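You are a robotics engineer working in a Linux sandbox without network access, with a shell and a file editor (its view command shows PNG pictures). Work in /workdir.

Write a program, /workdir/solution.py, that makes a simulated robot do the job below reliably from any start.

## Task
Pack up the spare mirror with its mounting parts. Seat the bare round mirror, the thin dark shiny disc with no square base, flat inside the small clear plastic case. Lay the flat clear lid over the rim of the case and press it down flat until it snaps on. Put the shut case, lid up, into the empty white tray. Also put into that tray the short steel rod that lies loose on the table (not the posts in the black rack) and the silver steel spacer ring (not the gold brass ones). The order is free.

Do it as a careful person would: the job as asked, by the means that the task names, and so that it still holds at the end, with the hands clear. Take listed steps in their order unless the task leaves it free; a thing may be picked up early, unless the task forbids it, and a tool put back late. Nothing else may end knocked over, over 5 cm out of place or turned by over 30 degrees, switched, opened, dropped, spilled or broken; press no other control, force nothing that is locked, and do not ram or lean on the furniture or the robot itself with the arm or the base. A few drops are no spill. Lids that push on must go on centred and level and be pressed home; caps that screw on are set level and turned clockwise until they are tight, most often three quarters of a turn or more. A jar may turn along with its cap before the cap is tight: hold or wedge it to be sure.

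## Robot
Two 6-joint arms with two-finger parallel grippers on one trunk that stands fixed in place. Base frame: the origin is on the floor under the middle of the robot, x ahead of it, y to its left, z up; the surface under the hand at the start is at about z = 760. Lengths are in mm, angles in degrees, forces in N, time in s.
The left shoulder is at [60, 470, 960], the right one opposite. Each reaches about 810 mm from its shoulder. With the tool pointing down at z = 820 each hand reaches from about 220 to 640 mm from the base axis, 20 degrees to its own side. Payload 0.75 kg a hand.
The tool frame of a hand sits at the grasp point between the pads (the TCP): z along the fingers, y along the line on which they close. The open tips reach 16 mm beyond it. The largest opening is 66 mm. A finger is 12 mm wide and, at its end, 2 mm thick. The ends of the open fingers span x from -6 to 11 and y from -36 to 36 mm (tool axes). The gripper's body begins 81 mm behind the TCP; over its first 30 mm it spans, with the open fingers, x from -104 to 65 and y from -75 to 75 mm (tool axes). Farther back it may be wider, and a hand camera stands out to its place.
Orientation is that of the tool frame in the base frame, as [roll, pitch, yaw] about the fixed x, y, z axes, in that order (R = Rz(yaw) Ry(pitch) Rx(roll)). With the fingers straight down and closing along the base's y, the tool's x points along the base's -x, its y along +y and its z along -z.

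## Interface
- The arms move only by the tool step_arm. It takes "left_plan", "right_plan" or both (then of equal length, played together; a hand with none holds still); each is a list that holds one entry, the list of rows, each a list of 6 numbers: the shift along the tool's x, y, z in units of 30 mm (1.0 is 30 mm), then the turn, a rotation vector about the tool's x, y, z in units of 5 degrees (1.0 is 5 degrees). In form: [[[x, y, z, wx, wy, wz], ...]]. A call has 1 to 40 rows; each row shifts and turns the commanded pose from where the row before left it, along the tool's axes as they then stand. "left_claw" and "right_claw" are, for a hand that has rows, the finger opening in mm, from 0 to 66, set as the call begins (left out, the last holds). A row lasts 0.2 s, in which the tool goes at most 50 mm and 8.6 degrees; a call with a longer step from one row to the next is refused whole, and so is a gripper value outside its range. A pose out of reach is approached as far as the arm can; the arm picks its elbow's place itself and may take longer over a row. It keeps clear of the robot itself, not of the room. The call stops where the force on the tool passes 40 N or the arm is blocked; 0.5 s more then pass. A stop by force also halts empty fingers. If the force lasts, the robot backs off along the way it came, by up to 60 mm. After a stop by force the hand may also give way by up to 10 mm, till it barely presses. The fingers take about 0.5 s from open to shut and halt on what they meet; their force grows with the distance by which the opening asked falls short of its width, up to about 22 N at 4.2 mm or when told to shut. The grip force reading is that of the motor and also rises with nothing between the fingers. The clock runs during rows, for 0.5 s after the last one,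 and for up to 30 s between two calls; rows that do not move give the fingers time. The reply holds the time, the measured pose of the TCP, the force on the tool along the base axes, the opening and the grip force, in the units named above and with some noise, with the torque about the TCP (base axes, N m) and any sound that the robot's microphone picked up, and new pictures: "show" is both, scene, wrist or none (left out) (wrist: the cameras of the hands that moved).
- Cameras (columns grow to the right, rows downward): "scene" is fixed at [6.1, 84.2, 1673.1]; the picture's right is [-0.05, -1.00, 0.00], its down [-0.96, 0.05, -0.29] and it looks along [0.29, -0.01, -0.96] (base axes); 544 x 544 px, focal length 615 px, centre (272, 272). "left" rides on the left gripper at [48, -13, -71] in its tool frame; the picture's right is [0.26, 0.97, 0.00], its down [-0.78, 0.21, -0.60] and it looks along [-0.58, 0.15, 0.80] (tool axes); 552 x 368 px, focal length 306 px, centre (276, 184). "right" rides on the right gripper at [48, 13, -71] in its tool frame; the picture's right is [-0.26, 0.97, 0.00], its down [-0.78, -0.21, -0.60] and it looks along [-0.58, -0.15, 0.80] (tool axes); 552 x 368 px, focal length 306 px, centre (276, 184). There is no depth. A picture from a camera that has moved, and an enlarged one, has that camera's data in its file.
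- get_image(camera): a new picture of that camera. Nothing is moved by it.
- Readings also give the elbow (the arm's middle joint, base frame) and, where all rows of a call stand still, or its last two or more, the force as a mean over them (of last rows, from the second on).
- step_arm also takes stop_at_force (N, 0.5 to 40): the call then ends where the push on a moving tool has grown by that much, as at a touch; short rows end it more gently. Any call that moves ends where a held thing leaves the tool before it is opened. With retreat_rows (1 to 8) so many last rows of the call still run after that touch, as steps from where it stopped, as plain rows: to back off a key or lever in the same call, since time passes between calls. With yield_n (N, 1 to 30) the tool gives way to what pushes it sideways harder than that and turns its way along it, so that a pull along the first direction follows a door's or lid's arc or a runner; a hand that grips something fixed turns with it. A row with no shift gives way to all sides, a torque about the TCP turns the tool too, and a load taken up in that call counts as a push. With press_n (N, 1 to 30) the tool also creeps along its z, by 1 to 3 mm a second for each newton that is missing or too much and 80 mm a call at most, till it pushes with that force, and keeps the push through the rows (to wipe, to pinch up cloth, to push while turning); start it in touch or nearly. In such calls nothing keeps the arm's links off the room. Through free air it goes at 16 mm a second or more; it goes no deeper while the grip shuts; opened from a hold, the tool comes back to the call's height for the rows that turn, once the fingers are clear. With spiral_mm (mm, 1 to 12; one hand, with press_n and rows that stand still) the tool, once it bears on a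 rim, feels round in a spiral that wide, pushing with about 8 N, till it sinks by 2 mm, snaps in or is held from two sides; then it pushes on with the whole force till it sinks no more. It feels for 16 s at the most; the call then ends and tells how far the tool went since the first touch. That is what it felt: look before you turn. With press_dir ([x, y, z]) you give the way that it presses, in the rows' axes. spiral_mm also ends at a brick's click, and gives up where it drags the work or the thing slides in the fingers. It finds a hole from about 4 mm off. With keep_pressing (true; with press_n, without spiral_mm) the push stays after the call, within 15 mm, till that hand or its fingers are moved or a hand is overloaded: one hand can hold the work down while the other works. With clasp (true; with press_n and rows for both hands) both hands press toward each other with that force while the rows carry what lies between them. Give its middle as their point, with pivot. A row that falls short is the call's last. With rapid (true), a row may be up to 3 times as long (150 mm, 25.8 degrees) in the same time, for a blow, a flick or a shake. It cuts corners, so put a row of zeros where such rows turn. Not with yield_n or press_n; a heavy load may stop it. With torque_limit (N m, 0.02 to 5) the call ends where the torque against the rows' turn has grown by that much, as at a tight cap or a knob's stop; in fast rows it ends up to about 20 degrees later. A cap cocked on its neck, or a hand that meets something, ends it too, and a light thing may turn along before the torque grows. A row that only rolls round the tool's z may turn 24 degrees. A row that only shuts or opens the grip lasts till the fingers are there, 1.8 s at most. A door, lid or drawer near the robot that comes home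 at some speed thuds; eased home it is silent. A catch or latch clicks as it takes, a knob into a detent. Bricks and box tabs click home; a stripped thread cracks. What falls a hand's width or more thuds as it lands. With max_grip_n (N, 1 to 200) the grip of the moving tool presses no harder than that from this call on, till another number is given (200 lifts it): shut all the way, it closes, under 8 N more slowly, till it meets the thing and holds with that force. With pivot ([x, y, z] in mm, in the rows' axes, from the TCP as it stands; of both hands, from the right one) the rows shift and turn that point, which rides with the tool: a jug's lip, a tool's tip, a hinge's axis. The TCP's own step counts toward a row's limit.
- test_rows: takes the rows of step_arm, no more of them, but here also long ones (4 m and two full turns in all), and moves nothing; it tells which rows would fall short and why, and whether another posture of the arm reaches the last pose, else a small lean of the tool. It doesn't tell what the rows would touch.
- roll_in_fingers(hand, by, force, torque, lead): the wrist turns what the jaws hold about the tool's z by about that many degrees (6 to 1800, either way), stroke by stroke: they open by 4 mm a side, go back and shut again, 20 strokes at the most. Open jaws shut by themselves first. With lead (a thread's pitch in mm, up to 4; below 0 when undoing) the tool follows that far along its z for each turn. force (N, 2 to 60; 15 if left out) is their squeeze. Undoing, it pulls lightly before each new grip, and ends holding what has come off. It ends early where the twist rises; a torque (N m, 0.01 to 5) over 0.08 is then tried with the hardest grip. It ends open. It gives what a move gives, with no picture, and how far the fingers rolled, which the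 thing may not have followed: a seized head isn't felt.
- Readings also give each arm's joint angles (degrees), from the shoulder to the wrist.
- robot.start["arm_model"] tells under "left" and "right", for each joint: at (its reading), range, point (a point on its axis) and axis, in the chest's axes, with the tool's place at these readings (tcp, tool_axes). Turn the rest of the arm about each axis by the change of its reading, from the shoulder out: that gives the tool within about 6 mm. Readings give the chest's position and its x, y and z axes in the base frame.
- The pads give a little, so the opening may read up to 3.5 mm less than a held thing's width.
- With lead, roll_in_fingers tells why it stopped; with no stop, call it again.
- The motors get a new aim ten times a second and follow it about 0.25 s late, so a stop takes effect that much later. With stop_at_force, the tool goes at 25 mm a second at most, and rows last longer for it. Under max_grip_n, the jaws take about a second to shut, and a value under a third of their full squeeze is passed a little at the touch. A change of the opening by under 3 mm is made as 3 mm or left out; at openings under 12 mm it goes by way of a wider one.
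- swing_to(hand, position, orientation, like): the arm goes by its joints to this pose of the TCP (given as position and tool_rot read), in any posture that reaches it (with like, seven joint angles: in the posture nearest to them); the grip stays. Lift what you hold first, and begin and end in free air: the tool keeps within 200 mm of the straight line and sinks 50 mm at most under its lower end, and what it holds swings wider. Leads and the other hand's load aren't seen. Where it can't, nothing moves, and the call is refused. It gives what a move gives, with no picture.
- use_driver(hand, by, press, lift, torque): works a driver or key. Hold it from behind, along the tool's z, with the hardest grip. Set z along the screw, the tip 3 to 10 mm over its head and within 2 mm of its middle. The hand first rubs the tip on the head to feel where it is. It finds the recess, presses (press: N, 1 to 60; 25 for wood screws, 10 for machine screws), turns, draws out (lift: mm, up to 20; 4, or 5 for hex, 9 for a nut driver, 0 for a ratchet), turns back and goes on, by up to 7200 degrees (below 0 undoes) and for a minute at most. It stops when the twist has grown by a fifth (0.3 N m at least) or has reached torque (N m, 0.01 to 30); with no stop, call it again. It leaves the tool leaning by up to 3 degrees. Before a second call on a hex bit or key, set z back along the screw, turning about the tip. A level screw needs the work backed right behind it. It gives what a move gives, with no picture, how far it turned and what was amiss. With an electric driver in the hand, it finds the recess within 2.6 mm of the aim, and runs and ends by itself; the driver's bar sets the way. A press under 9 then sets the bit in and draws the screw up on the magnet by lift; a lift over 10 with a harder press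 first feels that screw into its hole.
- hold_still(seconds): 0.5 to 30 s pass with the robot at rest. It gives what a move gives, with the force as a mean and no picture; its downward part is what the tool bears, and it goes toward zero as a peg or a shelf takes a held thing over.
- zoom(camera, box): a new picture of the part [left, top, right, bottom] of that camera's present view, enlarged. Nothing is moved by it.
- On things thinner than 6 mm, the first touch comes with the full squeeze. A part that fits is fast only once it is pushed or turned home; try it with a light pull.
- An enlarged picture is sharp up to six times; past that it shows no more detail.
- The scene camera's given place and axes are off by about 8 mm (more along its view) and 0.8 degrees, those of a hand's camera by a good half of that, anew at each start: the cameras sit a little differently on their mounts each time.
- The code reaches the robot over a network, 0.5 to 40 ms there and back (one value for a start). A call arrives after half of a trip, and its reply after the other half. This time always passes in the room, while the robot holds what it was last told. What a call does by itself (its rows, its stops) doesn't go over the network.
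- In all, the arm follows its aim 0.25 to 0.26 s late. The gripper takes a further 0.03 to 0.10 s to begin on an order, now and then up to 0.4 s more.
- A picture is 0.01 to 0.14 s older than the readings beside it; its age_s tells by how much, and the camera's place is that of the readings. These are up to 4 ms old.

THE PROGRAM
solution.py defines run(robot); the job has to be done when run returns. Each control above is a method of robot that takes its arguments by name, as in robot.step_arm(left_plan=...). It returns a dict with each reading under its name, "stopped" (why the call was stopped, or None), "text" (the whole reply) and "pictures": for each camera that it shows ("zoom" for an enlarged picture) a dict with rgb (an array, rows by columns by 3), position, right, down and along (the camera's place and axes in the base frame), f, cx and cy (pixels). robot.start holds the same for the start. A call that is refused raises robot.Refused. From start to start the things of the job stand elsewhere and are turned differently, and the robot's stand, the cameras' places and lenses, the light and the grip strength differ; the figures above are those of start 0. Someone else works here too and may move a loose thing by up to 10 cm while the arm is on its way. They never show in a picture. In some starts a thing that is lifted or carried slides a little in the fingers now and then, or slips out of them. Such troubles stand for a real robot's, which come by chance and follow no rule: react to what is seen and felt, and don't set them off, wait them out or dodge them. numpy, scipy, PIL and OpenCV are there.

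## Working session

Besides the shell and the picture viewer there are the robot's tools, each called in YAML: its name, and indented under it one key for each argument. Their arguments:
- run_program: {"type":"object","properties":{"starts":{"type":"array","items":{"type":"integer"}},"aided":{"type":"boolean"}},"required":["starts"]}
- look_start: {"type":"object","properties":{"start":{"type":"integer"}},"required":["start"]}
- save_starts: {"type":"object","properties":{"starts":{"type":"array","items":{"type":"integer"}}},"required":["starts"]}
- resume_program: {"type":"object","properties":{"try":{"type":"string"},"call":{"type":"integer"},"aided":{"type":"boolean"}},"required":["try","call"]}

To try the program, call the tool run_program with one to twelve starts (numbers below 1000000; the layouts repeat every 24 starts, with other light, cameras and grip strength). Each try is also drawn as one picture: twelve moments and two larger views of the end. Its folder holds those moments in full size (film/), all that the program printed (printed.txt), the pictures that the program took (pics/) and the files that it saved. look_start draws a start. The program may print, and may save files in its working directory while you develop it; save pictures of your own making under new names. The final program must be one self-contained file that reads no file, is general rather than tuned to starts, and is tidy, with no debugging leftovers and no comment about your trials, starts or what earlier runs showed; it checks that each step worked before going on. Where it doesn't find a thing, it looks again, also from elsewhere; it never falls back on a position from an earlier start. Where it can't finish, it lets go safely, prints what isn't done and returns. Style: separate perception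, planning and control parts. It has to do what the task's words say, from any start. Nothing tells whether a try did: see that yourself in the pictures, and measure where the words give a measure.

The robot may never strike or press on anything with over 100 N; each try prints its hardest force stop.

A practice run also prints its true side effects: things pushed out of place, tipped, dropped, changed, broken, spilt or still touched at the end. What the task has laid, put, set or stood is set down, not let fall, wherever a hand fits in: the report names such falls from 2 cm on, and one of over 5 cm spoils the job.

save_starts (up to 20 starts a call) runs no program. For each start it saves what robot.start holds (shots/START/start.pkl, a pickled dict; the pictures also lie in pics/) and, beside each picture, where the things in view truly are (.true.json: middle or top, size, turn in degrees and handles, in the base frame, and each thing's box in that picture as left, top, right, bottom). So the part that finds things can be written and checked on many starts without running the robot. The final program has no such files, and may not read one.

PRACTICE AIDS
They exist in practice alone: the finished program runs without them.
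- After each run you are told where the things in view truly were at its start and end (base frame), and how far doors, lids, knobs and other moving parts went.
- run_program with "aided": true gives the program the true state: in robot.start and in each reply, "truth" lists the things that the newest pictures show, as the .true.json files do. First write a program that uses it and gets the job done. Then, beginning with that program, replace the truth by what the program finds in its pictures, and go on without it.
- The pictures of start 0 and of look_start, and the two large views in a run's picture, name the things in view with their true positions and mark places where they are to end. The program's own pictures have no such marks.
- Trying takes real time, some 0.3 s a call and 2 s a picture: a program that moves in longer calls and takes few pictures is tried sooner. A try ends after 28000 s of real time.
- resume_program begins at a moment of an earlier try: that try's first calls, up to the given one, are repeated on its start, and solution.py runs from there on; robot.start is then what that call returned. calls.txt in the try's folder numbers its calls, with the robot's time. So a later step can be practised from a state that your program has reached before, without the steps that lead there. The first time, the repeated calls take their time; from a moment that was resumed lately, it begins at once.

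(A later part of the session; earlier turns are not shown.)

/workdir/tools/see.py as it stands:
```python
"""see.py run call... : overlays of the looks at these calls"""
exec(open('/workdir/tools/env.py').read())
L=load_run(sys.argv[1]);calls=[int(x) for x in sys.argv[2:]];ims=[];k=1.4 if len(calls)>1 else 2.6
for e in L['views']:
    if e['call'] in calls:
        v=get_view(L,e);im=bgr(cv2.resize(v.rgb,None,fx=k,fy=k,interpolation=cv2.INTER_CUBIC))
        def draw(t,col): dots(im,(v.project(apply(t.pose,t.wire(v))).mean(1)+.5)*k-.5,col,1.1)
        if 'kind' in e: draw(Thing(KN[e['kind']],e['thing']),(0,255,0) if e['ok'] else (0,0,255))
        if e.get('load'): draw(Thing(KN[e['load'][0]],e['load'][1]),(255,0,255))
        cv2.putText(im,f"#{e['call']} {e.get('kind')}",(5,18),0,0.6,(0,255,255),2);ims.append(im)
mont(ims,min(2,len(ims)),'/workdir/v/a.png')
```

run_program:
  starts: [0,1,2,3]

```text
start 0: the program ran to its end; ended at 270 s after 154 calls; force stops 0; side effects: none; picture: runs/013_start0/film.png
truly, at the start (base frame, mm): round mirror middle [259.0, -66.0, 763.0], turned -166.0 degrees; edge case top [337.0, 15.0, 764.0], turned -5.0 degrees; clear optics case middle [337.0, 15.0, 771.0], turned -5.0 degrees; drying tray top [353.0, 292.0, 761.0], turned -178.0 degrees; steel post middle [357.0, 162.0, 766.0], turned 91.0 degrees; drying tray middle [353.0, 292.0, 769.0], turned -178.0 degrees; steel spacer middle [225.0, 101.0, 765.0], turned -66.0 degrees; lid middle [535.0, 385.0, 943.0], turned -90.0 degrees; long optical post middle [510.0, -20.0, 803.0], turned -90.0 degrees; optics case lid middle [350.0, -140.0, 763.0], turned -90.0 degrees; short optical post middle [510.0, -60.0, 791.0], turned -90.0 degrees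; deionised water bottle middle [535.0, 385.0, 854.0], turned -90.0 degrees; post rack middle [510.0, -80.0, 773.0], turned -90.0 degrees; lab beaker middle [535.0, 290.0, 807.0], turned -90.0 degrees; thumbscrew middle [508.0, 87.0, 775.0], turned -90.0 degrees; lid middle [520.0, 210.0, 810.0], turned -90.0 degrees
truly, at the end (base frame, mm): round mirror middle [327.0, 290.0, 771.0], turned -106.0 degrees; edge case top [328.0, 292.0, 768.0], turned -89.0 degrees; clear optics case middle [328.0, 292.0, 775.0], turned -89.0 degrees; drying tray top [353.0, 288.0, 761.0], turned -178.0 degrees; steel post middle [388.0, 311.0, 770.0], turned 91.0 degrees; drying tray middle [353.0, 288.0, 769.0], turned -178.0 degrees; steel spacer middle [378.0, 275.0, 769.0], turned -64.0 degrees; lid middle [535.0, 385.0, 943.0], turned -90.0 degrees; optics case lid middle [328.0, 292.0, 787.0], turned 92.0 degrees; deionised water bottle middle [535.0, 385.0, 854.0], turned -90.0 degrees; waveplate lever middle [564.0, -429.0, 854.0], turned to -0.0 degrees (shut 0.0, open 46.0); cured mirror middle [483.0, -400.0, 768.0], turned -98.0 degrees; hex key middle [485.0, -540.0, 762.0], turned -90.0 degrees; upper mirror knob middle [517.0, -232.0, 862.0], turned to 0.0 degrees (shut 0.0, open 120.0); filter wheel middle [584.0, -618.0, 845.0], turned to 0.0 degrees (shut 0.0, open 270.0); lab beaker middle [535.0, 290.0, 807.0], turned -90.0 degrees
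truly, parts that move: upper mirror knob turns from 0 (shut) to 120 (open) degrees: 0 at the start, 0 to 0 on the way, 0 at the end; lower mirror knob turns from 0 (shut) to 120 (open) degrees: 0 at the start, 0 to 0 on the way, 0 at the end; waveplate lever turns from 0 (shut) to 46 (open) degrees: -0 at the start, -0 to -0 on the way, -0 at the end; filter wheel turns from 0 (shut) to 270 (open) degrees: 0 at the start, 0 to 0 on the way, 0 at the end
 tray left cost 1.1
    #90 l sees case: (289.5,2.6,760.0 y-180.0 t0.0) moved 0.3 s0.94 v1.00 hand (277.6,7.9,796.1 y0.1 t2.1) w66.1  
    #92 l sees case: (289.5,2.4,759.9 y180.0 t0.0) moved 0.2 s0.93 v0.98 hand (289.3,4.4,784.5 y0.2 t0.5) w66.1  
    #94 lowered, off [ 1.4 -1.5  0.2 -0.5 -0.  -0. ] F [ 2.3 -3.2  3.9]
    #95 grip w49.3
    #98 l sees tray: (367.4,301.2,760.0 y1.6 t0.0) moved 2.1 s0.85 v0.25 hand (339.4,294.3,808.8 y-86.7 t2.1) w49.3 held (-1.8,0.0,-6.8 y-180.0 t0.6) 
    #102 lowered, off [ 1.1  0.2  0.1 -0.2 -0.2  0.2] F [ 1.8 -1.1  8.6]
    #105 l sees case: (340.5,300.6,763.8 y91.1 t0.0) moved 0.1 s0.90 v1.00 hand (341.9,312.1,812.5 y-88.5 t1.0) w60.2  
#105 PLAN spacer ring -> tray left cost 0.0
    #107 l sees spacer ring: (238.5,108.3,760.0 y0.0 t0.0) moved 0.2 s1.00 v1.00 hand (239.7,112.5,800.4 y0.0 t1.2) w42.3  
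    #109 l sees spacer ring: (238.4,108.4,759.9 y0.0 t0.0) moved 0.1 s0.91 v1.00 hand (238.5,108.7,774.3 y-0.1 t0.4) w42.3  
    #112 lowered, off [ 0.  -0.4 -1.6 -0.2 -0.1 -0.1] F [-1.6  4.7  4.1]
    #113 grip w24.1
    #116 l sees tray: (366.3,300.8,760.0 y2.8 t0.0) moved 1.2 s0.81 v0.38 hand (389.3,281.4,797.4 y1.4 t1.0) w24.1 held (-0.3,0.0,-1.1 y0.1 t0.2) 
    #120 lowered, off [ 0.   0.2 -0.   0.1 -0.  -0.4] F [ 1.  -0.6  7.7]
    #123 l sees spacer ring: (390.6,285.5,763.8 y2.5 t0.0) moved 0.6 s0.82 v1.00 hand (391.0,284.6,808.8 y2.5 t0.6) w33.9  
#123 PLAN rod -> tray left cost 3.0
    #125 l sees rod: (370.2,169.9,760.0 y0.7 t0.0) moved 0.2 s0.94 v1.00 hand (365.8,172.5,801.9 y1.0 t0.4) w30.1  
    #127 l sees rod: (370.3,169.8,759.9 y1.0 t0.0) moved 0.2 s0.80 v1.00 hand (369.9,169.2,776.3 y0.6 t0.6) w30.1  
    #130 lowered, off [-1.   0.3 -1.4  0.2  0.3  0.3] F [-11.2  10.4   4.5]
    #131 grip w11.5
    #134 l sees tray: (367.3,300.4,760.1 y1.3 t0.0) moved 1.1 s0.87 v0.27 hand (397.4,323.2,800.5 y2.4 t0.6) w11.5 held (-0.2,0.0,-0.3 y0.0 t0.2) 
    #138 lowered, off [ 0.9 -0.5  0.4  0.  -0.3  0.2] F [ 4.8 -3.   7.7]
    #141 l sees rod: NO hand (396.7,323.6,808.6 y1.7 t0.7) w22.4  
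    #143 l sees rod: NO hand (362.8,322.6,830.7 y1.7 t0.8) w22.4  
    #145 l sees rod: NO hand (379.7,323.7,823.4 y26.6 t0.3) w22.4  
the rod is not where it was
    #154 spot tray: (365.8,296.5,760.1 y2.3 t0.0) s0.96
    #154 spot case: (341.1,299.3,763.9 y90.7 t0.0) s1.00
    #154 spot rod: (399.6,319.1,763.9 y1.9 t0.0) s0.83
    #154 spot spacer ring: (390.6,283.2,763.9 y1.9 t0.0) s0.93
the job is done
calls 154 pics 45 cpu 20

start 1: the program ran to its end; ended at 275 s after 166 calls; force stops 0; side effects: none; picture: runs/013_start1/film.png
truly, at the start (base frame, mm): round mirror middle [229.0, -42.0, 763.0], turned 43.0 degrees; edge case top [318.0, -22.0, 764.0], turned -25.0 degrees; clear optics case middle [318.0, -22.0, 771.0], turned -25.0 degrees; drying tray top [281.0, 209.0, 761.0], turned -121.0 degrees; steel post middle [416.0, 19.0, 766.0], turned -70.0 degrees; drying tray middle [281.0, 209.0, 769.0], turned -121.0 degrees; steel spacer middle [340.0, 49.0, 765.0], turned 122.0 degrees; lid middle [535.0, 385.0, 943.0], turned -90.0 degrees; optics case lid middle [350.0, -140.0, 763.0], turned -90.0 degrees; long optical post middle [510.0, -20.0, 803.0], turned -90.0 degrees; upper mirror knob middle [517.0, -232.0, 862.0], turned to 0.0 degrees (shut 0.0, open 120.0); deionised water bottle middle [535.0, 385.0, 854.0], turned -90.0 degrees; short optical post middle [510.0, -60.0, 791.0], turned -90.0 degrees; lid middle [520.0, 210.0, 810.0], turned -90.0 degrees; lab beaker middle [535.0, 290.0, 807.0], turned -90.0 degrees; post rack middle [510.0, -80.0, 773.0], turned -90.0 degrees
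truly, at the end (base frame, mm): round mirror middle [297.0, 231.0, 771.0], turned 101.0 degrees; edge case top [296.0, 231.0, 768.0], turned -30.0 degrees; clear optics case middle [296.0, 231.0, 775.0], turned -30.0 degrees; drying tray top [280.0, 210.0, 761.0], turned -121.0 degrees; steel post middle [284.0, 170.0, 770.0], turned -31.0 degrees; drying tray middle [280.0, 210.0, 769.0], turned -121.0 degrees; steel spacer middle [243.0, 188.0, 769.0], turned 149.0 degrees; lid middle [535.0, 385.0, 943.0], turned -90.0 degrees; waveplate lever middle [564.0, -429.0, 854.0], turned to -0.0 degrees (shut 0.0, open 46.0); deionised water bottle middle [535.0, 385.0, 854.0], turned -90.0 degrees; cured mirror middle [483.0, -400.0, 768.0], turned -98.0 degrees; hex key middle [485.0, -540.0, 762.0], turned -90.0 degrees; upper mirror knob middle [517.0, -232.0, 862.0], turned to 0.0 degrees (shut 0.0, open 120.0); optics case lid middle [296.0, 231.0, 787.0], turned 149.0 degrees; filter wheel middle [584.0, -618.0, 845.0], turned to 0.0 degrees (shut 0.0, open 270.0); lab beaker middle [535.0, 290.0, 807.0], turned -90.0 degrees
truly, parts that move: upper mirror knob turns from 0 (shut) to 120 (open) degrees: 0 at the start, 0 to 0 on the way, 0 at the end; lower mirror knob turns from 0 (shut) to 120 (open) degrees: 0 at the start, 0 to 0 on the way, 0 at the end; waveplate lever turns from 0 (shut) to 46 (open) degrees: -0 at the start, -0 to -0 on the way, -0 at the end; filter wheel turns from 0 (shut) to 270 (open) degrees: 0 at the start, 0 to 0 on the way, 0 at the end
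9) w66.0  
    #98 l sees case: (295.4,6.3,759.9 y149.8 t0.0) moved 0.2 s0.94 v1.00 hand (294.4,5.0,784.7 y-30.4 t0.1) w66.0  
    #100 lowered, off [ 0.2  1.4  0.1 -0.2  0.   0.2] F [ 3.7 -5.9  4.3]
    #101 grip w49.3
    #104 l sees tray: NO hand (300.8,226.5,807.9 y-30.6 t1.0) w50.2 held (2.7,0.0,-5.1 y180.0 t0.4) 
    #106 l sees tray: (288.3,201.3,760.0 y59.1 t0.0) moved 2.3 s0.80 v0.32 hand (271.8,243.7,810.3 y-30.6 t0.8) w50.2 held (2.7,0.0,-5.1 y180.0 t0.4) 
    #111 lowered, off [ 1.2 -1.5  0.5 -0.2 -0.2  0.2] F [ 4.5 -4.3 16.9]
    #114 l sees case: (303.3,225.3,763.8 y149.2 t0.0) moved 1.6 s0.95 v1.00 hand (283.5,236.8,806.5 y-30.4 t1.5) w60.5  
#114 PLAN spacer ring -> tray left cost 0.0
    #116 l sees spacer ring: (345.7,43.2,760.0 y0.0 t0.0) moved 0.3 s0.97 v1.00 hand (342.4,46.4,796.7 y-0.5 t1.3) w41.5  
    #118 l sees spacer ring: (345.7,43.1,759.9 y0.0 t0.0) moved 0.2 s0.99 v1.00 hand (344.3,44.3,772.9 y0.1 t0.9) w41.5  
    #122 lowered, off [ 0.7 -0.6 -0.9 -0.1 -0.  -0.3] F [-4.7  6.   3.9]
    #123 grip w24.2
    #126 l sees tray: (285.9,206.0,760.1 y57.1 t0.0) moved 5.2 s0.91 v0.72 hand (255.2,173.1,806.2 y29.0 t1.0) w24.2 held (-0.7,0.0,-2.0 y0.3 t0.1) 
    #131 lowered, off [-0.9  0.4 -0.2  0.4  0.1 -0.1] F [-6.  12.3  4.7]
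    #134 l sees spacer ring: (248.7,182.2,763.8 y27.0 t0.0) moved 0.4 s0.90 v1.00 hand (250.0,180.5,808.2 y26.3 t0.5) w34.4  UNLOCATED
#134 PLAN rod -> tray left cost 13.0
    #136 l sees rod: (421.7,13.0,759.9 y19.9 t0.0) moved 0.2 s0.85 v1.00 hand (416.3,14.5,797.3 y20.1 t1.2) w30.4  
    #138 l sees rod: (421.5,12.9,759.9 y20.1 t0.0) moved 0.2 s0.91 v1.00 hand (421.1,14.9,774.5 y20.0 t0.8) w30.4  
    #141 lowered, off [-0.2  0.3 -1.2  0.2  0.1  0. ] F [-11.7  15.2   3.3]
    #142 grip w11.5
    #145 l sees tray: (284.2,206.2,760.1 y58.8 t0.0) moved 1.8 s0.97 v0.68 hand (288.5,163.5,804.5 y57.1 t0.8) w11.5 held (-0.3,0.0,-0.5 y0.0 t0.2) 
    #149 lowered, off [-0.6  0.8  0.3  0.1 -0.1 -0.3] F [-8.7 11.7  3.8]
    #152 l sees rod: NO hand (285.5,162.0,809.5 y58.4 t0.1) w21.4  
    #154 l sees rod: NO hand (266.8,131.9,829.7 y58.4 t0.5) w21.4  
    #156 l sees rod: NO hand (278.9,148.7,830.9 y83.8 t0.4) w21.4  
the rod is not where it was
    #166 spot tray: (286.2,204.9,760.1 y58.9 t0.0) s1.00
    #166 spot case: (302.8,225.6,763.9 y149.2 t0.0) s0.95
    #166 spot rod: (290.0,164.7,763.9 y58.5 t0.0) s0.74
    #166 spot spacer ring: (248.9,182.1,763.9 y28.8 t0.0) s0.86
the job is done
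calls 166 pics 50 cpu 22

start 2: the program ran to its end; ended at 404 s after 211 calls; force stops 0; side effects: crystal jar was pushed out of place; picture: runs/013_start2/film.png
truly, at the start (base frame, mm): round mirror middle [229.0, -107.0, 763.0], turned -36.0 degrees; edge case top [339.0, 78.0, 764.0], turned -126.0 degrees; clear optics case middle [339.0, 78.0, 771.0], turned -126.0 degrees; drying tray top [392.0, 219.0, 761.0], turned 86.0 degrees; steel post middle [448.0, -49.0, 766.0], turned -60.0 degrees; drying tray middle [392.0, 219.0, 769.0], turned 86.0 degrees; steel spacer middle [278.0, 3.0, 765.0], turned 42.0 degrees; lid middle [535.0, 385.0, 943.0], turned -90.0 degrees; lid middle [520.0, 210.0, 810.0], turned -90.0 degrees; lab beaker middle [535.0, 290.0, 807.0], turned -90.0 degrees; crystal jar middle [520.0, 210.0, 786.0], turned -90.0 degrees; deionised water bottle middle [535.0, 385.0, 854.0], turned -90.0 degrees; thumbscrew middle [508.0, 133.0, 775.0], turned -90.0 degrees; thumbscrew middle [508.0, 87.0, 775.0], turned -90.0 degrees; thumbscrew middle [532.0, 110.0, 775.0], turned -90.0 degrees; screw tray middle [520.0, 100.0, 771.0], turned -90.0 degrees
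truly, at the end (base frame, mm): round mirror middle [398.0, 245.0, 771.0], turned 48.0 degrees; edge case top [397.0, 244.0, 768.0], turned 175.0 degrees; clear optics case middle [397.0, 244.0, 775.0], turned 175.0 degrees; drying tray top [392.0, 219.0, 761.0], turned 86.0 degrees; steel post middle [412.0, 184.0, 770.0], turned -5.0 degrees; drying tray middle [392.0, 219.0, 769.0], turned 86.0 degrees; steel spacer middle [371.0, 188.0, 769.0], turned 98.0 degrees; waveplate lever middle [564.0, -428.0, 854.0], turned to -0.0 degrees (shut 0.0, open 46.0); cured mirror middle [483.0, -400.0, 768.0], turned -98.0 degrees; hex key middle [485.0, -540.0, 762.0], turned -90.0 degrees; deionised water bottle middle [536.0, 386.0, 854.0], turned -86.0 degrees; upper mirror knob middle [517.0, -232.0, 862.0], turned to 0.0 degrees (shut 0.0, open 120.0); optics case lid middle [397.0, 244.0, 787.0], turned 175.0 degrees; filter wheel middle [584.0, -618.0, 845.0], turned to 0.0 degrees (shut 0.0, open 270.0); beam shutter middle [560.0, -692.0, 865.0], slid to 0.0 (shut 0.0, open 25.0); lab beaker middle [552.0, 316.0, 807.0], turned -85.0 degrees
truly, parts that move: upper mirror knob turns from 0 (shut) to 120 (open) degrees: 0 at the start, 0 to 0 on the way, 0 at the end; lower mirror knob turns from 0 (shut) to 120 (open) degrees: 0 at the start, 0 to 0 on the way, 0 at the end; waveplate lever turns from 0 (shut) to 46 (open) degrees: -0 at the start, -0 to -0 on the way, -0 at the end; filter wheel turns from 0 (shut) to 270 (open) degrees: 0 at the start, 0 to 0 on the way, 0 at the end; beam shutter slides from 0 (shut) to 25 (open) mm: 0 at the start, 0 to 0 on the way, 0 at the end
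 -0.5  0.6 -0.1 -0.1 -0. ] F [ 7.9 -4.7  9.6]
    #142 l sees case: (396.7,241.1,763.8 y-5.5 t0.0) moved 0.6 s1.00 v1.00 hand (381.6,244.3,811.2 y-5.0 t0.5) w60.3  
#142 PLAN spacer ring -> tray left cost 0.2
    #144 l sees spacer ring: (277.8,-0.5,760.0 y0.0 t0.0) moved 0.2 s1.00 v1.00 hand (277.9,3.2,800.6 y-0.2 t0.7) w41.4  
    #146 l sees spacer ring: (277.7,-0.6,759.9 y0.0 t0.0) moved 0.1 s0.94 v1.00 hand (277.1,-1.8,776.3 y0.5 t0.3) w41.4  
    #149 lowered, off [ 0.2 -0.7  0.2 -0.3 -0.   0.5] F [-5.4 10.6  5.3]
    #150 grip w23.7
    #153 l sees tray: (389.4,215.3,760.1 y85.8 t0.0) moved 3.2 s0.92 v0.56 hand (371.8,180.4,803.0 y55.2 t0.9) w23.7 held (0.5,0.0,-2.7 y-0.3 t0.5) 
    #157 lowered, off [ 0.2  0.1  0.3 -0.1  0.  -0.3] F [-10.1   8.5   4.6]
    #160 l sees spacer ring: (370.2,184.2,763.9 y55.5 t0.0) moved 0.6 s0.86 v1.00 hand (370.9,183.9,806.6 y55.9 t0.7) w33.7  
#160 PLAN rod -> None right cost 10.8
    #164 r sees rod: (447.7,-52.5,759.9 y29.6 t0.0) moved 0.3 s0.94 v1.00 hand (440.6,-59.3,794.7 y29.8 t6.6) w30.0  
    #166 r sees rod: (447.8,-52.7,759.9 y29.5 t0.0) moved 0.2 s0.85 v1.00 hand (448.9,-52.6,775.6 y29.8 t8.1) w30.0  
    #168 lowered, off [-0.3 -0.1 -0.2 -0.1  0.1  0. ] F [-12.7 -14.4   4. ]
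    #169 grip w11.5
    #175 lowered, off [ 0.3 -1.1  0.   0.2  0.   0.3] F [-3.4 -8.   2.4]
    #178 r sees rod: (260.9,-2.0,760.0 y30.1 t0.0) moved 1.1 s0.99 v0.95 hand (257.4,-3.7,807.6 y29.8 t8.1) w21.5  
#178 PLAN rod -> tray left cost 2.4
    #182 l sees rod: (260.6,-2.0,759.9 y30.3 t0.0) moved 0.3 s0.99 v1.00 hand (255.6,1.0,796.1 y29.9 t1.5) w30.0  
    #184 l sees rod: (260.7,-2.0,759.9 y30.2 t0.0) moved 0.1 s0.96 v1.00 hand (260.2,-0.1,773.5 y30.2 t0.6) w30.0  
    #189 lowered, off [-0.4  0.7 -0.7  0.2  0.1  0.1] F [ 1.9 -5.   4.5]
    #190 grip w11.5
    #193 l sees tray: (389.5,215.3,760.2 y85.5 t0.0) moved 0.2 s0.99 v0.55 hand (408.5,178.3,798.6 y85.7 t1.4) w11.5 held (-0.6,0.0,-0.2 y-0.0 t0.5) 
    #197 lowered, off [ 1.  -0.7 -0.1 -0.2 -0.4 -0.2] F [ 2.5 -3.6  5.5]
    #200 l sees rod: NO hand (410.8,176.6,807.1 y85.7 t0.4) w22.6  
    #202 l sees rod: (416.6,180.2,764.0 y85.9 t0.0) moved 5.7 s0.76 v0.60 hand (406.2,142.3,825.7 y85.9 t0.2) w22.6  
    #211 spot tray: (392.6,215.0,760.2 y85.8 t0.0) s0.96
    #211 spot case: (397.0,240.6,764.0 y-4.8 t0.0) s1.00
    #211 spot rod: (412.2,188.5,764.0 y85.4 t0.0) s0.75
    #211 spot spacer ring: (370.9,183.9,764.0 y55.5 t0.0) s0.94
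the job is done
calls 211 pics 62 cpu 31

start 3: the program ran to its end; ended at 408 s after 232 calls; force stops 0; side effects: none; picture: runs/013_start3/film.png
truly, at the start (base frame, mm): round mirror middle [258.0, -41.0, 763.0], turned 148.0 degrees; edge case top [386.0, -26.0, 764.0], turned -102.0 degrees; clear optics case middle [386.0, -26.0, 771.0], turned -102.0 degrees; drying tray top [327.0, 306.0, 761.0], turned 64.0 degrees; steel post middle [456.0, 186.0, 766.0], turned 174.0 degrees; drying tray middle [327.0, 306.0, 769.0], turned 64.0 degrees; steel spacer middle [349.0, 55.0, 765.0], turned 172.0 degrees; lid middle [535.0, 385.0, 943.0], turned -90.0 degrees; deionised water bottle middle [535.0, 385.0, 854.0], turned -90.0 degrees; long optical post middle [510.0, -20.0, 803.0], turned -90.0 degrees; lab beaker middle [535.0, 290.0, 807.0], turned -90.0 degrees; optics case lid middle [350.0, -140.0, 763.0], turned -90.0 degrees; short optical post middle [510.0, -60.0, 791.0], turned -90.0 degrees; lid middle [520.0, 210.0, 810.0], turned -90.0 degrees; post rack middle [510.0, -80.0, 773.0], turned -90.0 degrees; crystal jar middle [520.0, 210.0, 786.0], turned -90.0 degrees
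truly, at the end (base frame, mm): round mirror middle [317.0, 282.0, 771.0], turned -148.0 degrees; edge case top [316.0, 282.0, 768.0], turned 155.0 degrees; clear optics case middle [316.0, 282.0, 775.0], turned 155.0 degrees; drying tray top [327.0, 306.0, 761.0], turned 64.0 degrees; steel post middle [359.0, 326.0, 770.0], turned 154.0 degrees; drying tray middle [327.0, 306.0, 769.0], turned 64.0 degrees; steel spacer middle [328.0, 350.0, 769.0], turned -154.0 degrees; lid middle [535.0, 385.0, 943.0], turned -90.0 degrees; waveplate lever middle [564.0, -429.0, 854.0], turned to -0.0 degrees (shut 0.0, open 46.0); cured mirror middle [483.0, -400.0, 768.0], turned -98.0 degrees; optics case lid middle [316.0, 282.0, 787.0], turned 155.0 degrees; deionised water bottle middle [535.0, 385.0, 854.0], turned -90.0 degrees; hex key middle [485.0, -540.0, 762.0], turned -90.0 degrees; filter wheel middle [584.0, -618.0, 845.0], turned to 0.0 degrees (shut 0.0, open 270.0); lab beaker middle [535.0, 290.0, 807.0], turned -90.0 degrees; lower mirror knob middle [541.0, -208.0, 828.0], turned to 0.0 degrees (shut 0.0, open 120.0)
truly, parts that move: upper mirror knob turns from 0 (shut) to 120 (open) degrees: 0 at the start, 0 to 0 on the way, 0 at the end; lower mirror knob turns from 0 (shut) to 120 (open) degrees: 0 at the start, 0 to 0 on the way, 0 at the end; waveplate lever turns from 0 (shut) to 46 (open) degrees: -0 at the start, -0 to -0 on the way, -0 at the end; filter wheel turns from 0 (shut) to 270 (open) degrees: 0 at the start, 0 to 0 on the way, 0 at the end
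0,20.1,783.8 y-30.9 t0.4) w66.0  
    #162 lowered, off [-0.   0.9 -1.5  0.1  0.2 -0. ] F [-9.6 17.6  4. ]
    #163 grip w49.2
    #166 l sees tray: NO hand (314.2,275.5,808.0 y-26.6 t1.4) w49.2 held (-0.0,0.0,-5.4 y0.0 t0.3) 
    #168 l sees tray: (325.4,306.7,760.1 y63.9 t0.0) moved 2.2 s0.87 v0.24 hand (284.1,290.1,809.7 y-26.5 t1.5) w49.2 held (-0.0,0.0,-5.4 y0.0 t0.3) 
    #172 lowered, off [0.8 0.1 3.4 0.1 0.1 0.1] F [-2.2  1.4  7.9]
    #175 l sees case: (314.7,280.8,763.9 y-26.0 t0.0) moved 1.2 s0.83 v1.00 hand (302.0,286.5,811.3 y-25.6 t0.6) w60.2  
#175 PLAN spacer ring -> tray left cost 0.0
    #177 l sees spacer ring: (344.3,53.0,760.0 y0.0 t0.0) moved 0.2 s0.94 v1.00 hand (343.6,56.3,798.9 y-0.2 t1.1) w41.8  
    #179 l sees spacer ring: (344.2,53.0,759.9 y0.0 t0.0) moved 0.1 s0.94 v1.00 hand (344.1,53.1,774.6 y0.3 t0.3) w41.8  
    #181 lowered, off [-0.6  1.1  0.4  0.3  0.2  0.1] F [-12.   16.3   2.4]
    #182 grip w23.8
    #185 l sees tray: (327.0,304.2,760.1 y65.0 t0.0) moved 2.9 s0.97 v0.24 hand (330.9,345.8,804.8 y33.9 t1.6) w23.8 held (0.2,0.0,-3.3 y-0.6 t0.3) 
    #189 lowered, off [-1.   0.3 -0.3  0.1  0.3  0. ] F [-0.1 -1.9  8.6]
    #192 l sees spacer ring: NO hand (329.5,347.5,808.0 y35.6 t0.1) w33.8  
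    #194 l sees spacer ring: (327.8,348.3,763.9 y35.0 t0.0) moved 0.5 s0.84 v1.00 hand (301.6,327.7,829.2 y35.7 t0.4) w33.8  
#194 PLAN rod -> tray left cost 5.6
    #196 l sees rod: (453.2,182.7,759.9 y83.4 t0.0) moved 0.3 s0.88 v1.00 hand (450.7,179.6,799.2 y83.0 t0.8) w29.8  
    #198 l sees rod: (453.2,182.8,759.9 y83.2 t0.0) moved 0.0 s0.88 v1.00 hand (453.3,182.3,775.5 y83.4 t0.2) w29.8  
    #201 lowered, off [ 0.8 -0.8  0.1 -0.2 -0.   0.2] F [-6.8  3.9  3.8]
    #202 grip w11.5
    #205 l sees tray: (324.1,305.6,760.2 y63.5 t0.0) moved 3.2 s0.86 v0.24 hand (363.9,319.7,803.7 y65.2 t1.2) w11.5 held (0.3,0.0,-1.9 y-0.0 t0.3) UNLOCATED
    #210 lowered, off [-0.2 -0.7 -0.3 -0.1  0.  -0.1] F [-2.6  0.2  7.1]
    #213 l sees rod: NO hand (357.3,318.6,807.7 y63.7 t0.5) w22.5  
    #215 l sees rod: NO hand (341.8,289.1,828.2 y63.7 t0.5) w22.5  
    #217 l sees rod: NO hand (351.1,303.5,828.7 y88.7 t1.0) w22.5  
the rod is not where it was
    #228 spot tray: (326.2,304.6,760.2 y63.5 t0.0) s1.00
    #228 spot case: (314.3,281.0,764.0 y-26.1 t0.0) s1.00
    #228 spot rod: NO
    #228 spot spacer ring: (327.6,348.2,764.0 y33.5 t0.0) s0.97
    #230 spot rod: (357.7,324.2,764.0 y63.4 t0.0) s0.74
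the job is done
calls 232 pics 82 cpu 42
```

```bash
cd /workdir; cut -c1-200 runs/013_start2/printed.txt | head -90
```

```text
    #10 spot tray: (392.2,215.3,760.0 y85.6 t0.0) s0.96
    #10 spot case: (338.9,74.2,760.0 y53.9 t0.0) s1.00
    #10 spot lid: (349.4,-143.6,760.0 y89.9 t0.0) s1.00
    #10 spot rod: (447.5,-52.8,760.0 y29.6 t0.0) s1.00
    #10 spot spacer ring: (277.8,-0.8,760.0 y0.0 t0.0) s1.00
    #10 spot mirror: (228.7,-110.8,760.0 y0.0 t0.0) s1.00
#10 PLAN case -> None left cost 4.1
    #14 l sees case: (339.0,74.6,760.0 y53.6 t0.0) moved 0.4 s1.00 v1.00 hand (330.2,59.9,805.3 y53.4 t0.2) w65.9  
    #16 l sees case: (338.8,74.3,760.0 y53.5 t0.0) moved 0.4 s1.00 v0.98 hand (338.0,74.7,785.4 y53.4 t0.1) w65.9  
    #19 lowered, off [ 0.7 -0.  -1.   0.2 -0.2 -0.3] F [-9.9 13.2  5.1]
    #20 grip w49.2
    #27 lowered, off [ 0.7 -0.9  0.4 -0.1  0.1  0.2] F [-10.2  18.5   3.4]
    #30 l sees case: (335.5,14.4,760.0 y-59.3 t0.0) moved 0.3 s0.99 v1.00 hand (327.1,29.2,803.9 y-59.9 t0.1) w60.3  
#30 PLAN mirror -> case right cost 5.3
    #36 r sees mirror: (228.5,-110.3,760.0 y0.0 t0.0) moved 0.5 s0.99 v1.00 hand (226.7,-113.5,803.7 y0.2 t0.6) w42.2  
    #38 r sees mirror: (228.0,-110.6,759.9 y0.0 t0.0) moved 0.6 s0.76 v1.00 hand (229.6,-111.6,768.2 y0.1 t0.5) w42.2  
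    #42 lowered, off [ 0.1 -2.2 -0.8 -0.1  0.2 -0.1] F [1.4 0.5 3. ]
    #43 grip w24.1
    #46 r sees case: (335.6,14.1,760.0 y-59.4 t0.0) moved 0.3 s0.98 v0.67 hand (330.1,13.3,795.4 y30.5 t0.8) w24.1 held (1.1,0.0,-0.3 y0.1 t0.5) 
    #50 lowered, off [-0.4  0.2  0.2  0.  -0.  -0.1] F [4.4 8.  7.9]
    #53 r sees mirror: (334.2,15.9,764.0 y30.5 t0.0) moved 2.0 s0.96 v1.00 hand (335.5,14.1,805.4 y30.6 t0.5) w33.3  
#53 PLAN lid -> case right cost 3.8
    #55 r sees lid: (349.5,-143.9,760.0 y89.7 t0.0) moved 0.3 s0.99 v1.00 hand (351.1,-167.0,809.1 y90.3 t0.3) w65.9  
    #57 r sees lid: (349.4,-143.8,759.9 y89.8 t0.0) moved 0.1 s0.95 v1.00 hand (349.6,-150.7,771.0 y89.5 t0.2) w65.9  
    #60 lowered, off [-1.1 -1.5 -0.5 -0.3  0.3 -0.1] F [-5.7 -6.5  5.3]
    #61 grip w51.4
    #64 r sees case: (334.7,16.9,760.0 y-59.4 t0.0) moved 3.0 s0.97 v0.55 hand (268.9,-10.7,796.6 y-59.4 t0.5) w51.4 held (7.5,0.0,-0.9 y0.4 t0.6) 
    #67 stayed [95. 99.] lid in case (-0.0,-0.5,27.6 y-0.2 t0.3)
    #72 lowered, off [ 0.4  0.6  1.9  0.1 -0.3 -0.1] F [1.7 3.9 8. ]
    #81 lowered, off [ 1.6  0.7  3.2  0.3 -0.4  0.2] F [ -6.5 -12.6   6.6]
    #82 {} 6 F [-4.5, -7.5, 9.5] p [340.1, 16.2, 804.3]
    #83 {} 12 F [2.7, 1.3, 16.3] p [341.3, 17.5, 803.9]
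    #84 {'heard': 'snap'} 18 F [2.5, 2.0, 21.9] p [342.2, 19.3, 802.9]
    #88 r sees case: (335.0,20.0,760.0 y-59.0 t0.0) moved 3.1 s0.99 v1.00 hand (327.1,31.6,811.5 y-59.6 t0.1) w65.9  
#88 PLAN case -> tray left cost 1.2
    #92 l sees case: (335.2,20.2,760.0 y-59.0 t0.0) moved 0.3 s0.98 v1.00 hand (331.6,38.5,796.9 y-59.3 t1.7) w65.9  
    #94 l sees case: (335.2,20.1,759.9 y-59.2 t0.0) moved 0.1 s0.98 v1.00 hand (334.5,23.4,783.4 y-58.8 t0.9) w65.9  
    #96 lowered, off [ 0.5 -0.8 -0.3  0.  -0.  -0. ] F [0.4 0.1 5.2]
    #97 grip w49.2
    #100 l sees tray: (518.6,255.0,760.0 y19.7 t0.0) moved 132.5 s0.83 v0.54 hand (394.8,240.9,805.1 y-4.2 t1.1) w49.2 held (-0.7,0.0,-5.2 y-0.0 t0.1) 
    #102 l sees tray: (569.1,192.4,760.0 y87.2 t0.0) moved 80.4 s0.85 v0.52 hand (491.5,244.7,802.9 y-70.3 t0.4) w49.2 held (-0.7,0.0,-5.2 y-0.0 t0.1) UNLOCATED
    #104 l sees tray: (720.5,182.0,760.0 y93.3 t0.0) moved 151.7 s0.87 v0.53 hand (564.7,216.7,810.7 y-3.1 t1.9) w49.2 held (-0.7,0.0,-5.2 y-0.0 t0.1) 
the left arm has no place to put the case
    #110 lowered, off [ 1.7 -1.8  0.6 -0.4 -0.3  0.1] F [-3.5  6.5  6.1]
    #121 spot tray: (392.2,215.3,760.0 y85.6 t0.0) s0.96
    #121 spot case: (336.2,18.6,759.9 y-59.2 t0.0) s1.00
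    #121 spot rod: (447.5,-52.7,760.0 y29.6 t0.0) s1.00
    #121 spot spacer ring: (277.8,-0.7,760.0 y0.0 t0.0) s1.00
#121 PLAN case -> tray left cost 1.1
    #123 l sees case: (337.9,19.9,759.9 y-59.1 t0.0) moved 2.1 s0.98 v1.00 hand (331.1,37.5,796.1 y-59.0 t1.3) w65.9  
    #125 l sees case: (335.9,18.6,759.9 y-59.2 t0.0) moved 2.4 s0.98 v0.98 hand (338.6,21.3,783.6 y-58.9 t0.8) w65.9  
    #128 lowered, off [-0.4 -0.5  0.  -0.  -0.1  0.2] F [-8.1 14.5  3.8]
    #129 grip w49.2
    #132 l sees tray: NO hand (396.0,240.1,806.9 y-4.6 t1.0) w49.2 held (-2.2,0.0,-6.8 y0.0 t0.6) 
    #134 l sees tray: (392.3,214.0,760.1 y85.0 t0.0) moved 1.3 s0.99 v0.27 hand (362.5,242.3,808.8 y-4.4 t1.5) w49.2 held (-2.2,0.0,-6.8 y0.0 t0.6) 
    #139 lowered, off [ 1.4 -0.5  0.6 -0.1 -0.1 -0. ] F [ 7.9 -4.7  9.6]
    #142 l sees case: (396.7,241.1,763.8 y-5.5 t0.0) moved 0.6 s1.00 v1.00 hand (381.6,244.3,811.2 y-5.0 t0.5) w60.3  
#142 PLAN spacer ring -> tray left cost 0.2
    #144 l sees spacer ring: (277.8,-0.5,760.0 y0.0 t0.0) moved 0.2 s1.00 v1.00 hand (277.9,3.2,800.6 y-0.2 t0.7) w41.4  
    #146 l sees spacer ring: (277.7,-0.6,759.9 y0.0 t0.0) moved 0.1 s0.94 v1.00 hand (277.1,-1.8,776.3 y0.5 t0.3) w41.4  
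    #149 lowered, off [ 0.2 -0.7  0.2 -0.3 -0.   0.5] F [-5.4 10.6  5.3]
    #150 grip w23.7
    #153 l sees tray: (389.4,215.3,760.1 y85.8 t0.0) moved 3.2 s0.92 v0.56 hand (371.8,180.4,803.0 y55.2 t0.9) w23.7 held (0.5,0.0,-2.7 y-0.3 t0.5) 
    #157 lowered, off [ 0.2  0.1  0.3 -0.1  0.  -0.3] F [-10.1   8.5   4.6]
    #160 l sees spacer ring: (370.2,184.2,763.9 y55.5 t0.0) moved 0.6 s0.86 v1.00 hand (370.9,183.9,806.6 y55.9 t0.7) w33.7  
#160 PLAN rod -> None right cost 10.8
    #164 r sees rod: (447.7,-52.5,759.9 y29.6 t0.0) moved 0.3 s0.94 v1.00 hand (440.6,-59.3,794.7 y29.8 t6.6) w30.0  
    #166 r sees rod: (447.8,-52.7,759.9 y29.5 t0.0) moved 0.2 s0.85 v1.00 hand (448.9,-52.6,775.6 y29.8 t8.1) w30.0  
    #168 lowered, off [-0.3 -0.1 -0.2 -0.1  0.1  0. ] F [-12.7 -14.4   4. ]
    #169 grip w11.5
    #175 lowered, off [ 0.3 -1.1  0.   0.2  0.   0.3] F [-3.4 -8.   2.4]
    #178 r sees rod: (260.9,-2.0,760.0 y30.1 t0.0) moved 1.1 s0.99 v0.95 hand (257.4,-3.7,807.6 y29.8 t8.1) w21.5  
#178 PLAN rod -> tray left cost 2.4
    #182 l sees rod: (260.6,-2.0,759.9 y30.3 t0.0) moved 0.3 s0.99 v1.00 hand (255.6,1.0,796.1 y29.9 t1.5) w30.0  
    #184 l sees rod: (260.7,-2.0,759.9 y30.2 t0.0) moved 0.1 s0.96 v1.00 hand (260.2,-0.1,773.5 y30.2 t0.6) w30.0  
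    #189 lowered, off [-0.4  0.7 -0.7  0.2  0.1  0.1] F [ 1.9 -5.   4.5]
    #190 grip w11.5
    #193 l sees tray: (389.5,215.3,760.2 y85.5 t0.0) moved 0.2 s0.99 v0.55 hand (408.5,178.3,798.6 y85.7 t1.4) w11.5 held (-0.6,0.0,-0.2 y-0.0 t0.5) 
    #197 lowered, off [ 1.  -0.7 -0.1 -0.2 -0.4 -0.2] F [ 2.5 -3.6  5.5]
    #200 l sees rod: NO hand (410.8,176.6,807.1 y85.7 t0.4) w22.6  
    #202 l sees rod: (416.6,180.2,764.0 y85.9 t0.0) moved 5.7 s0.76 v0.60 hand (406.2,142.3,825.7 y85.9 t0.2) w22.6  
    #211 spot tray: (392.6,215.0,760.2 y85.8 t0.0) s0.96
    #211 spot case: (397.0,240.6,764.0 y-4.8 t0.0) s1.00
    #211 spot rod: (412.2,188.5,764.0 y85.4 t0.0) s0.75
    #211 spot spacer ring: (370.9,183.9,764.0 y55.5 t0.0) s0.94
the job is done
calls 211 pics 62 cpu 31
```

View /workdir/runs/013_start2/film.png

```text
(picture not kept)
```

```bash
cd /workdir; for s in 0 1 3; do echo == $s; awk '/PLAN lid/{p=1} /PLAN case -> tray/{if(p&&n++>=0)q=1} p&&!/PLAN spacer/{print} /PLAN spacer/{exit}' runs/013_start$s/printed.txt | cut -c1-170; done; python3 tools/see.py 013_start0 141 143 145 134
```

```text
== 0
#50 PLAN lid -> case right cost 0.9
    #52 r sees lid: (364.3,-132.4,760.0 y90.0 t0.0) moved 0.3 s0.98 v1.00 hand (363.0,-152.6,808.7 y90.2 t1.0) w65.8  
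    #54 r sees lid: (364.2,-132.4,759.9 y90.3 t0.0) moved 0.1 s0.91 v1.00 hand (365.0,-140.3,769.8 y90.2 t0.1) w65.8  
    #57 lowered, off [-0.  -0.2 -0.1 -0.1  0.   0.3] F [1.7 2.5 5. ]
    #58 grip w51.4
    #61 r sees case: (289.2,0.8,760.0 y-179.7 t0.0) moved 0.3 s0.83 v0.51 hand (274.6,-67.9,798.1 y-0.7 t0.4) w51.4 held (7.1,-0.0,-1.4 y-0.1 t3.2) 
    #64 stayed [95. 94.] lid in case (0.4,-0.3,27.1 y-179.7 t0.2)
    #69 lowered, off [ 0.5  0.8  2.   0.1 -0.1 -0.3] F [ -8.2 -16.3   7.6]
    #79 lowered, off [ 0.7  1.2  2.8  0.4 -0.1  0.1] F [-4.1 -9.8 11.1]
    #80 {} 6 F [-4.6, -7.5, 9.7] p [283.5, -11.0, 805.5]
    #81 {} 12 F [-2.3, -5.1, 15.4] p [283.7, -10.5, 805.4]
    #82 {'heard': 'snap'} 18 F [1.2, -0.5, 21.1] p [283.9, -9.6, 804.3]
    #86 r sees case: (289.4,2.3,760.0 y180.0 t0.0) moved 1.5 s0.97 v1.00 hand (274.1,0.7,810.6 y0.6 t0.2) w66.1  
#86 PLAN case -> tray left cost 1.1
    #90 l sees case: (289.5,2.6,760.0 y-180.0 t0.0) moved 0.3 s0.94 v1.00 hand (277.6,7.9,796.1 y0.1 t2.1) w66.1  
    #92 l sees case: (289.5,2.4,759.9 y180.0 t0.0) moved 0.2 s0.93 v0.98 hand (289.3,4.4,784.5 y0.2 t0.5) w66.1  
    #94 lowered, off [ 1.4 -1.5  0.2 -0.5 -0.  -0. ] F [ 2.3 -3.2  3.9]
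    #95 grip w49.3
    #98 l sees tray: (367.4,301.2,760.0 y1.6 t0.0) moved 2.1 s0.85 v0.25 hand (339.4,294.3,808.8 y-86.7 t2.1) w49.3 held (-1.8,0.0,-6.8 y-180.0 t0.6) 
    #102 lowered, off [ 1.1  0.2  0.1 -0.2 -0.2  0.2] F [ 1.8 -1.1  8.6]
    #105 l sees case: (340.5,300.6,763.8 y91.1 t0.0) moved 0.1 s0.90 v1.00 hand (341.9,312.1,812.5 y-88.5 t1.0) w60.2  
== 1
#49 PLAN lid -> case right cost 0.9
    #51 r sees lid: (354.8,-146.1,760.0 y89.7 t0.0) moved 0.3 s0.97 v1.00 hand (352.8,-168.3,807.5 y89.9 t0.9) w65.7  
    #53 r sees lid: (354.7,-146.1,759.9 y89.7 t0.0) moved 0.1 s0.96 v1.00 hand (355.1,-153.1,771.1 y89.9 t0.1) w65.7  
    #56 lowered, off [ 0.4  0.  -0.2  0.2 -0.1  0. ] F [1.9 2.7 6.1]
    #57 grip w51.5
    #60 r sees case: (292.2,3.4,760.0 y149.9 t0.0) moved 0.1 s0.99 v0.29 hand (247.2,-49.6,797.6 y-30.8 t0.8) w51.5 held (7.8,-0.0,-0.2 y-0.0 t0.1) 
    #63 stayed [71. 99.] lid in case (-0.2,0.3,25.8 y-179.8 t0.3)
    #66 r sees case: (292.3,3.5,760.0 y149.9 t0.0) moved 0.1 s1.00 v0.38 hand (246.1,-48.6,800.8 y-30.1 t0.3) w51.5 held (7.4,-0.0,-2.0 y-0.1 t4.7) 
    #69 stayed [96. 99.] lid in case (0.1,1.4,26.8 y-179.9 t0.4)
    #74 lowered, off [ 0.8  0.4  1.6  0.2 -0.1 -0.2] F [ -7.5 -17.8   5.9]
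    #83 lowered, off [ 0.2  0.8  2.6 -0.   0.2 -0.1] F [ -9.7 -15.5   6.4]
    #84 {} 6 F [-5.2, -8.2, 10.4] p [292.1, 5.3, 802.8]
    #85 {} 12 F [-3.3, -3.9, 16.6] p [292.4, 6.2, 802.7]
    #86 {'heard': 'snap'} 18 F [-4.0, -5.6, 20.7] p [293.5, 8.0, 801.7]
    #90 r sees case: (295.4,6.1,760.0 y149.7 t0.0) moved 4.1 s1.00 v1.00 hand (279.0,10.9,812.8 y-30.0 t0.1) w66.0  
#90 PLAN case -> tray left cost 0.3
    #96 l sees case: (295.3,6.2,760.0 y149.8 t0.0) moved 0.2 s0.92 v1.00 hand (283.2,17.3,802.5 y-29.9 t0.9) w66.0  
    #98 l sees case: (295.4,6.3,759.9 y149.8 t0.0) moved 0.2 s0.94 v1.00 hand (294.4,5.0,784.7 y-30.4 t0.1) w66.0  
    #100 lowered, off [ 0.2  1.4  0.1 -0.2  0.   0.2] F [ 3.7 -5.9  4.3]
    #101 grip w49.3
    #104 l sees tray: NO hand (300.8,226.5,807.9 y-30.6 t1.0) w50.2 held (2.7,0.0,-5.1 y180.0 t0.4) 
    #106 l sees tray: (288.3,201.3,760.0 y59.1 t0.0) moved 2.3 s0.80 v0.32 hand (271.8,243.7,810.3 y-30.6 t0.8) w50.2 held (2.7,0.0,-5.1 y180.0 t0.4) 
    #111 lowered, off [ 1.2 -1.5  0.5 -0.2 -0.2  0.2] F [ 4.5 -4.3 16.9]
    #114 l sees case: (303.3,225.3,763.8 y149.2 t0.0) moved 1.6 s0.95 v1.00 hand (283.5,236.8,806.5 y-30.4 t1.5) w60.5  
== 3
#49 PLAN lid -> case right cost 0.9
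    #51 r sees lid: (342.0,-142.2,760.0 y88.8 t0.0) moved 0.3 s0.96 v1.00 hand (338.7,-162.4,809.5 y89.0 t0.7) w66.0  
    #53 r sees lid: (341.9,-142.1,759.9 y88.9 t0.0) moved 0.1 s0.89 v1.00 hand (342.5,-149.7,770.8 y88.9 t0.0) w66.0  
    #56 lowered, off [-1.3 -0.3  0.1 -0.1  0.  -0.1] F [4.1 3.  5.5]
    #57 grip w51.2
    #60 r sees case: (274.1,15.1,760.0 y-30.0 t0.0) moved 0.0 s0.90 v0.61 hand (230.5,-37.0,797.8 y-30.2 t0.5) w51.2 held (7.8,-0.1,-1.2 y-0.1 t0.5) 
    #63 stayed [95. 92.] lid in case (0.1,-0.3,27.2 y-0.1 t0.4)
    #68 lowered, off [ 0.6  1.1  1.5  0.2 -0.2  0.1] F [-2.7 -4.7 10.2]
    #77 lowered, off [ 1.3  2.3  3.1  0.5 -0.4  0.1] F [-1.   0.1 11.8]
    #78 {} 6 F [-0.2, -1.3, 10.6] p [287.8, 12.7, 800.0]
    #79 {} 12 F [-1.2, -2.2, 15.8] p [288.1, 13.2, 799.9]
    #80 {'heard': 'snap'} 18 F [-0.7, -1.9, 21.9] p [288.8, 14.9, 798.5]
    #84 r sees case: (275.1,17.7,759.9 y-30.4 t0.0) moved 2.7 s0.94 v1.00 hand (261.8,25.1,813.5 y-30.5 t0.4) w65.8  
#84 PLAN case -> tray left cost 0.3
    #90 l sees case: (274.9,18.1,759.9 y-30.3 t0.0) moved 0.5 s0.83 v1.00 hand (261.4,26.0,802.9 y-30.9 t0.4) w66.0  
    #92 l sees case: (274.9,18.2,759.8 y-30.3 t0.0) moved 0.1 s0.87 v0.85 hand (274.7,18.5,784.9 y-30.3 t0.1) w66.0  
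    #95 lowered, off [-0.5  0.6 -1.6  0.2  0.   0. ] F [0.9 0.9 4.8]
    #96 grip w49.2
    #99 l sees tray: NO hand (341.3,325.6,804.7 y-27.1 t1.6) w49.2 held (0.9,0.0,-5.1 y0.0 t0.1) 
    #101 l sees tray: NO hand (309.3,339.9,804.9 y-26.5 t1.7) w49.2 held (0.9,0.0,-5.1 y0.0 t0.1) 
    #103 l sees tray: NO hand (324.1,333.6,801.2 y-1.4 t0.9) w49.2 held (0.9,0.0,-5.1 y0.0 t0.1) 
the tray is not where it was
    #109 lowered, off [-0.2  0.1  0.2  0.2 -0.  -0.1] F [  6.3 -11.5  -6.1]
    #122 spot tray: (326.2,304.7,760.1 y63.5 t0.0) s1.00
    #122 spot case: (276.6,16.7,759.8 y-31.0 t0.0) s0.93
    #122 spot rod: (453.2,182.4,760.0 y83.2 t0.0) s1.00
    #122 spot spacer ring: (344.3,53.2,760.0 y0.0 t0.0) s0.99
#122 PLAN case -> tray left cost 0.3
    #124 l sees case: (274.6,17.8,759.8 y-30.6 t0.0) moved 2.2 s0.90 v0.98 hand (268.5,29.5,797.7 y-30.6 t1.8) w66.0  
    #126 l sees case: (274.7,17.9,759.8 y-30.9 t0.0) moved 0.1 s0.87 v0.86 hand (275.0,20.6,782.8 y-30.7 t0.3) w66.0  
    #129 lowered, off [ 0.1 -0.1 -1.1 -0.1  0.3  0.2] F [ 2.  -5.7  3.6]
    #130 grip w49.2
    #133 l sees tray: NO hand (340.1,325.4,805.0 y-27.3 t1.6) w49.2 held (0.8,0.0,-4.8 y-0.0 t0.4) 
    #135 l sees tray: NO hand (310.8,341.5,806.2 y-27.3 t1.5) w49.2 held (0.8,0.0,-4.8 y-0.0 t0.4) 
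    #137 l sees tray: NO hand (323.6,332.8,801.1 y-2.2 t1.0) w49.2 held (0.8,0.0,-4.8 y-0.0 t0.4) 
the tray is not where it was
    #142 lowered, off [-0.8  0.5  0.2 -0.   0.1 -0. ] F [ 1.4 -3.4  4.8]
    #155 spot tray: (326.2,304.6,760.1 y63.5 t0.0) s1.00
    #155 spot case: (276.0,17.4,759.8 y-31.5 t0.0) s0.93
    #155 spot rod: (453.2,182.4,760.0 y83.2 t0.0) s1.00
    #155 spot spacer ring: (344.3,53.2,760.0 y0.0 t0.0) s0.99
#155 PLAN case -> tray left cost 0.3
    #157 l sees case: (274.0,18.4,759.7 y-31.3 t0.0) moved 2.2 s0.87 v0.99 hand (267.3,30.5,797.7 y-31.7 t1.8) w66.0  
    #159 l sees case: (274.3,18.5,759.7 y-31.4 t0.0) moved 0.2 s0.86 v0.84 hand (275.0,20.1,783.8 y-30.9 t0.4) w66.0  
    #162 lowered, off [-0.   0.9 -1.5  0.1  0.2 -0. ] F [-9.6 17.6  4. ]
    #163 grip w49.2
    #166 l sees tray: NO hand (314.2,275.5,808.0 y-26.6 t1.4) w49.2 held (-0.0,0.0,-5.4 y0.0 t0.3) 
    #168 l sees tray: (325.4,306.7,760.1 y63.9 t0.0) moved 2.2 s0.87 v0.24 hand (284.1,290.1,809.7 y-26.5 t1.5) w49.2 held (-0.0,0.0,-5.4 y0.0 t0.3) 
    #172 lowered, off [0.8 0.1 3.4 0.1 0.1 0.1] F [-2.2  1.4  7.9]
    #175 l sees case: (314.7,280.8,763.9 y-26.0 t0.0) moved 1.2 s0.83 v1.00 hand (302.0,286.5,811.3 y-25.6 t0.6) w60.2  
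```

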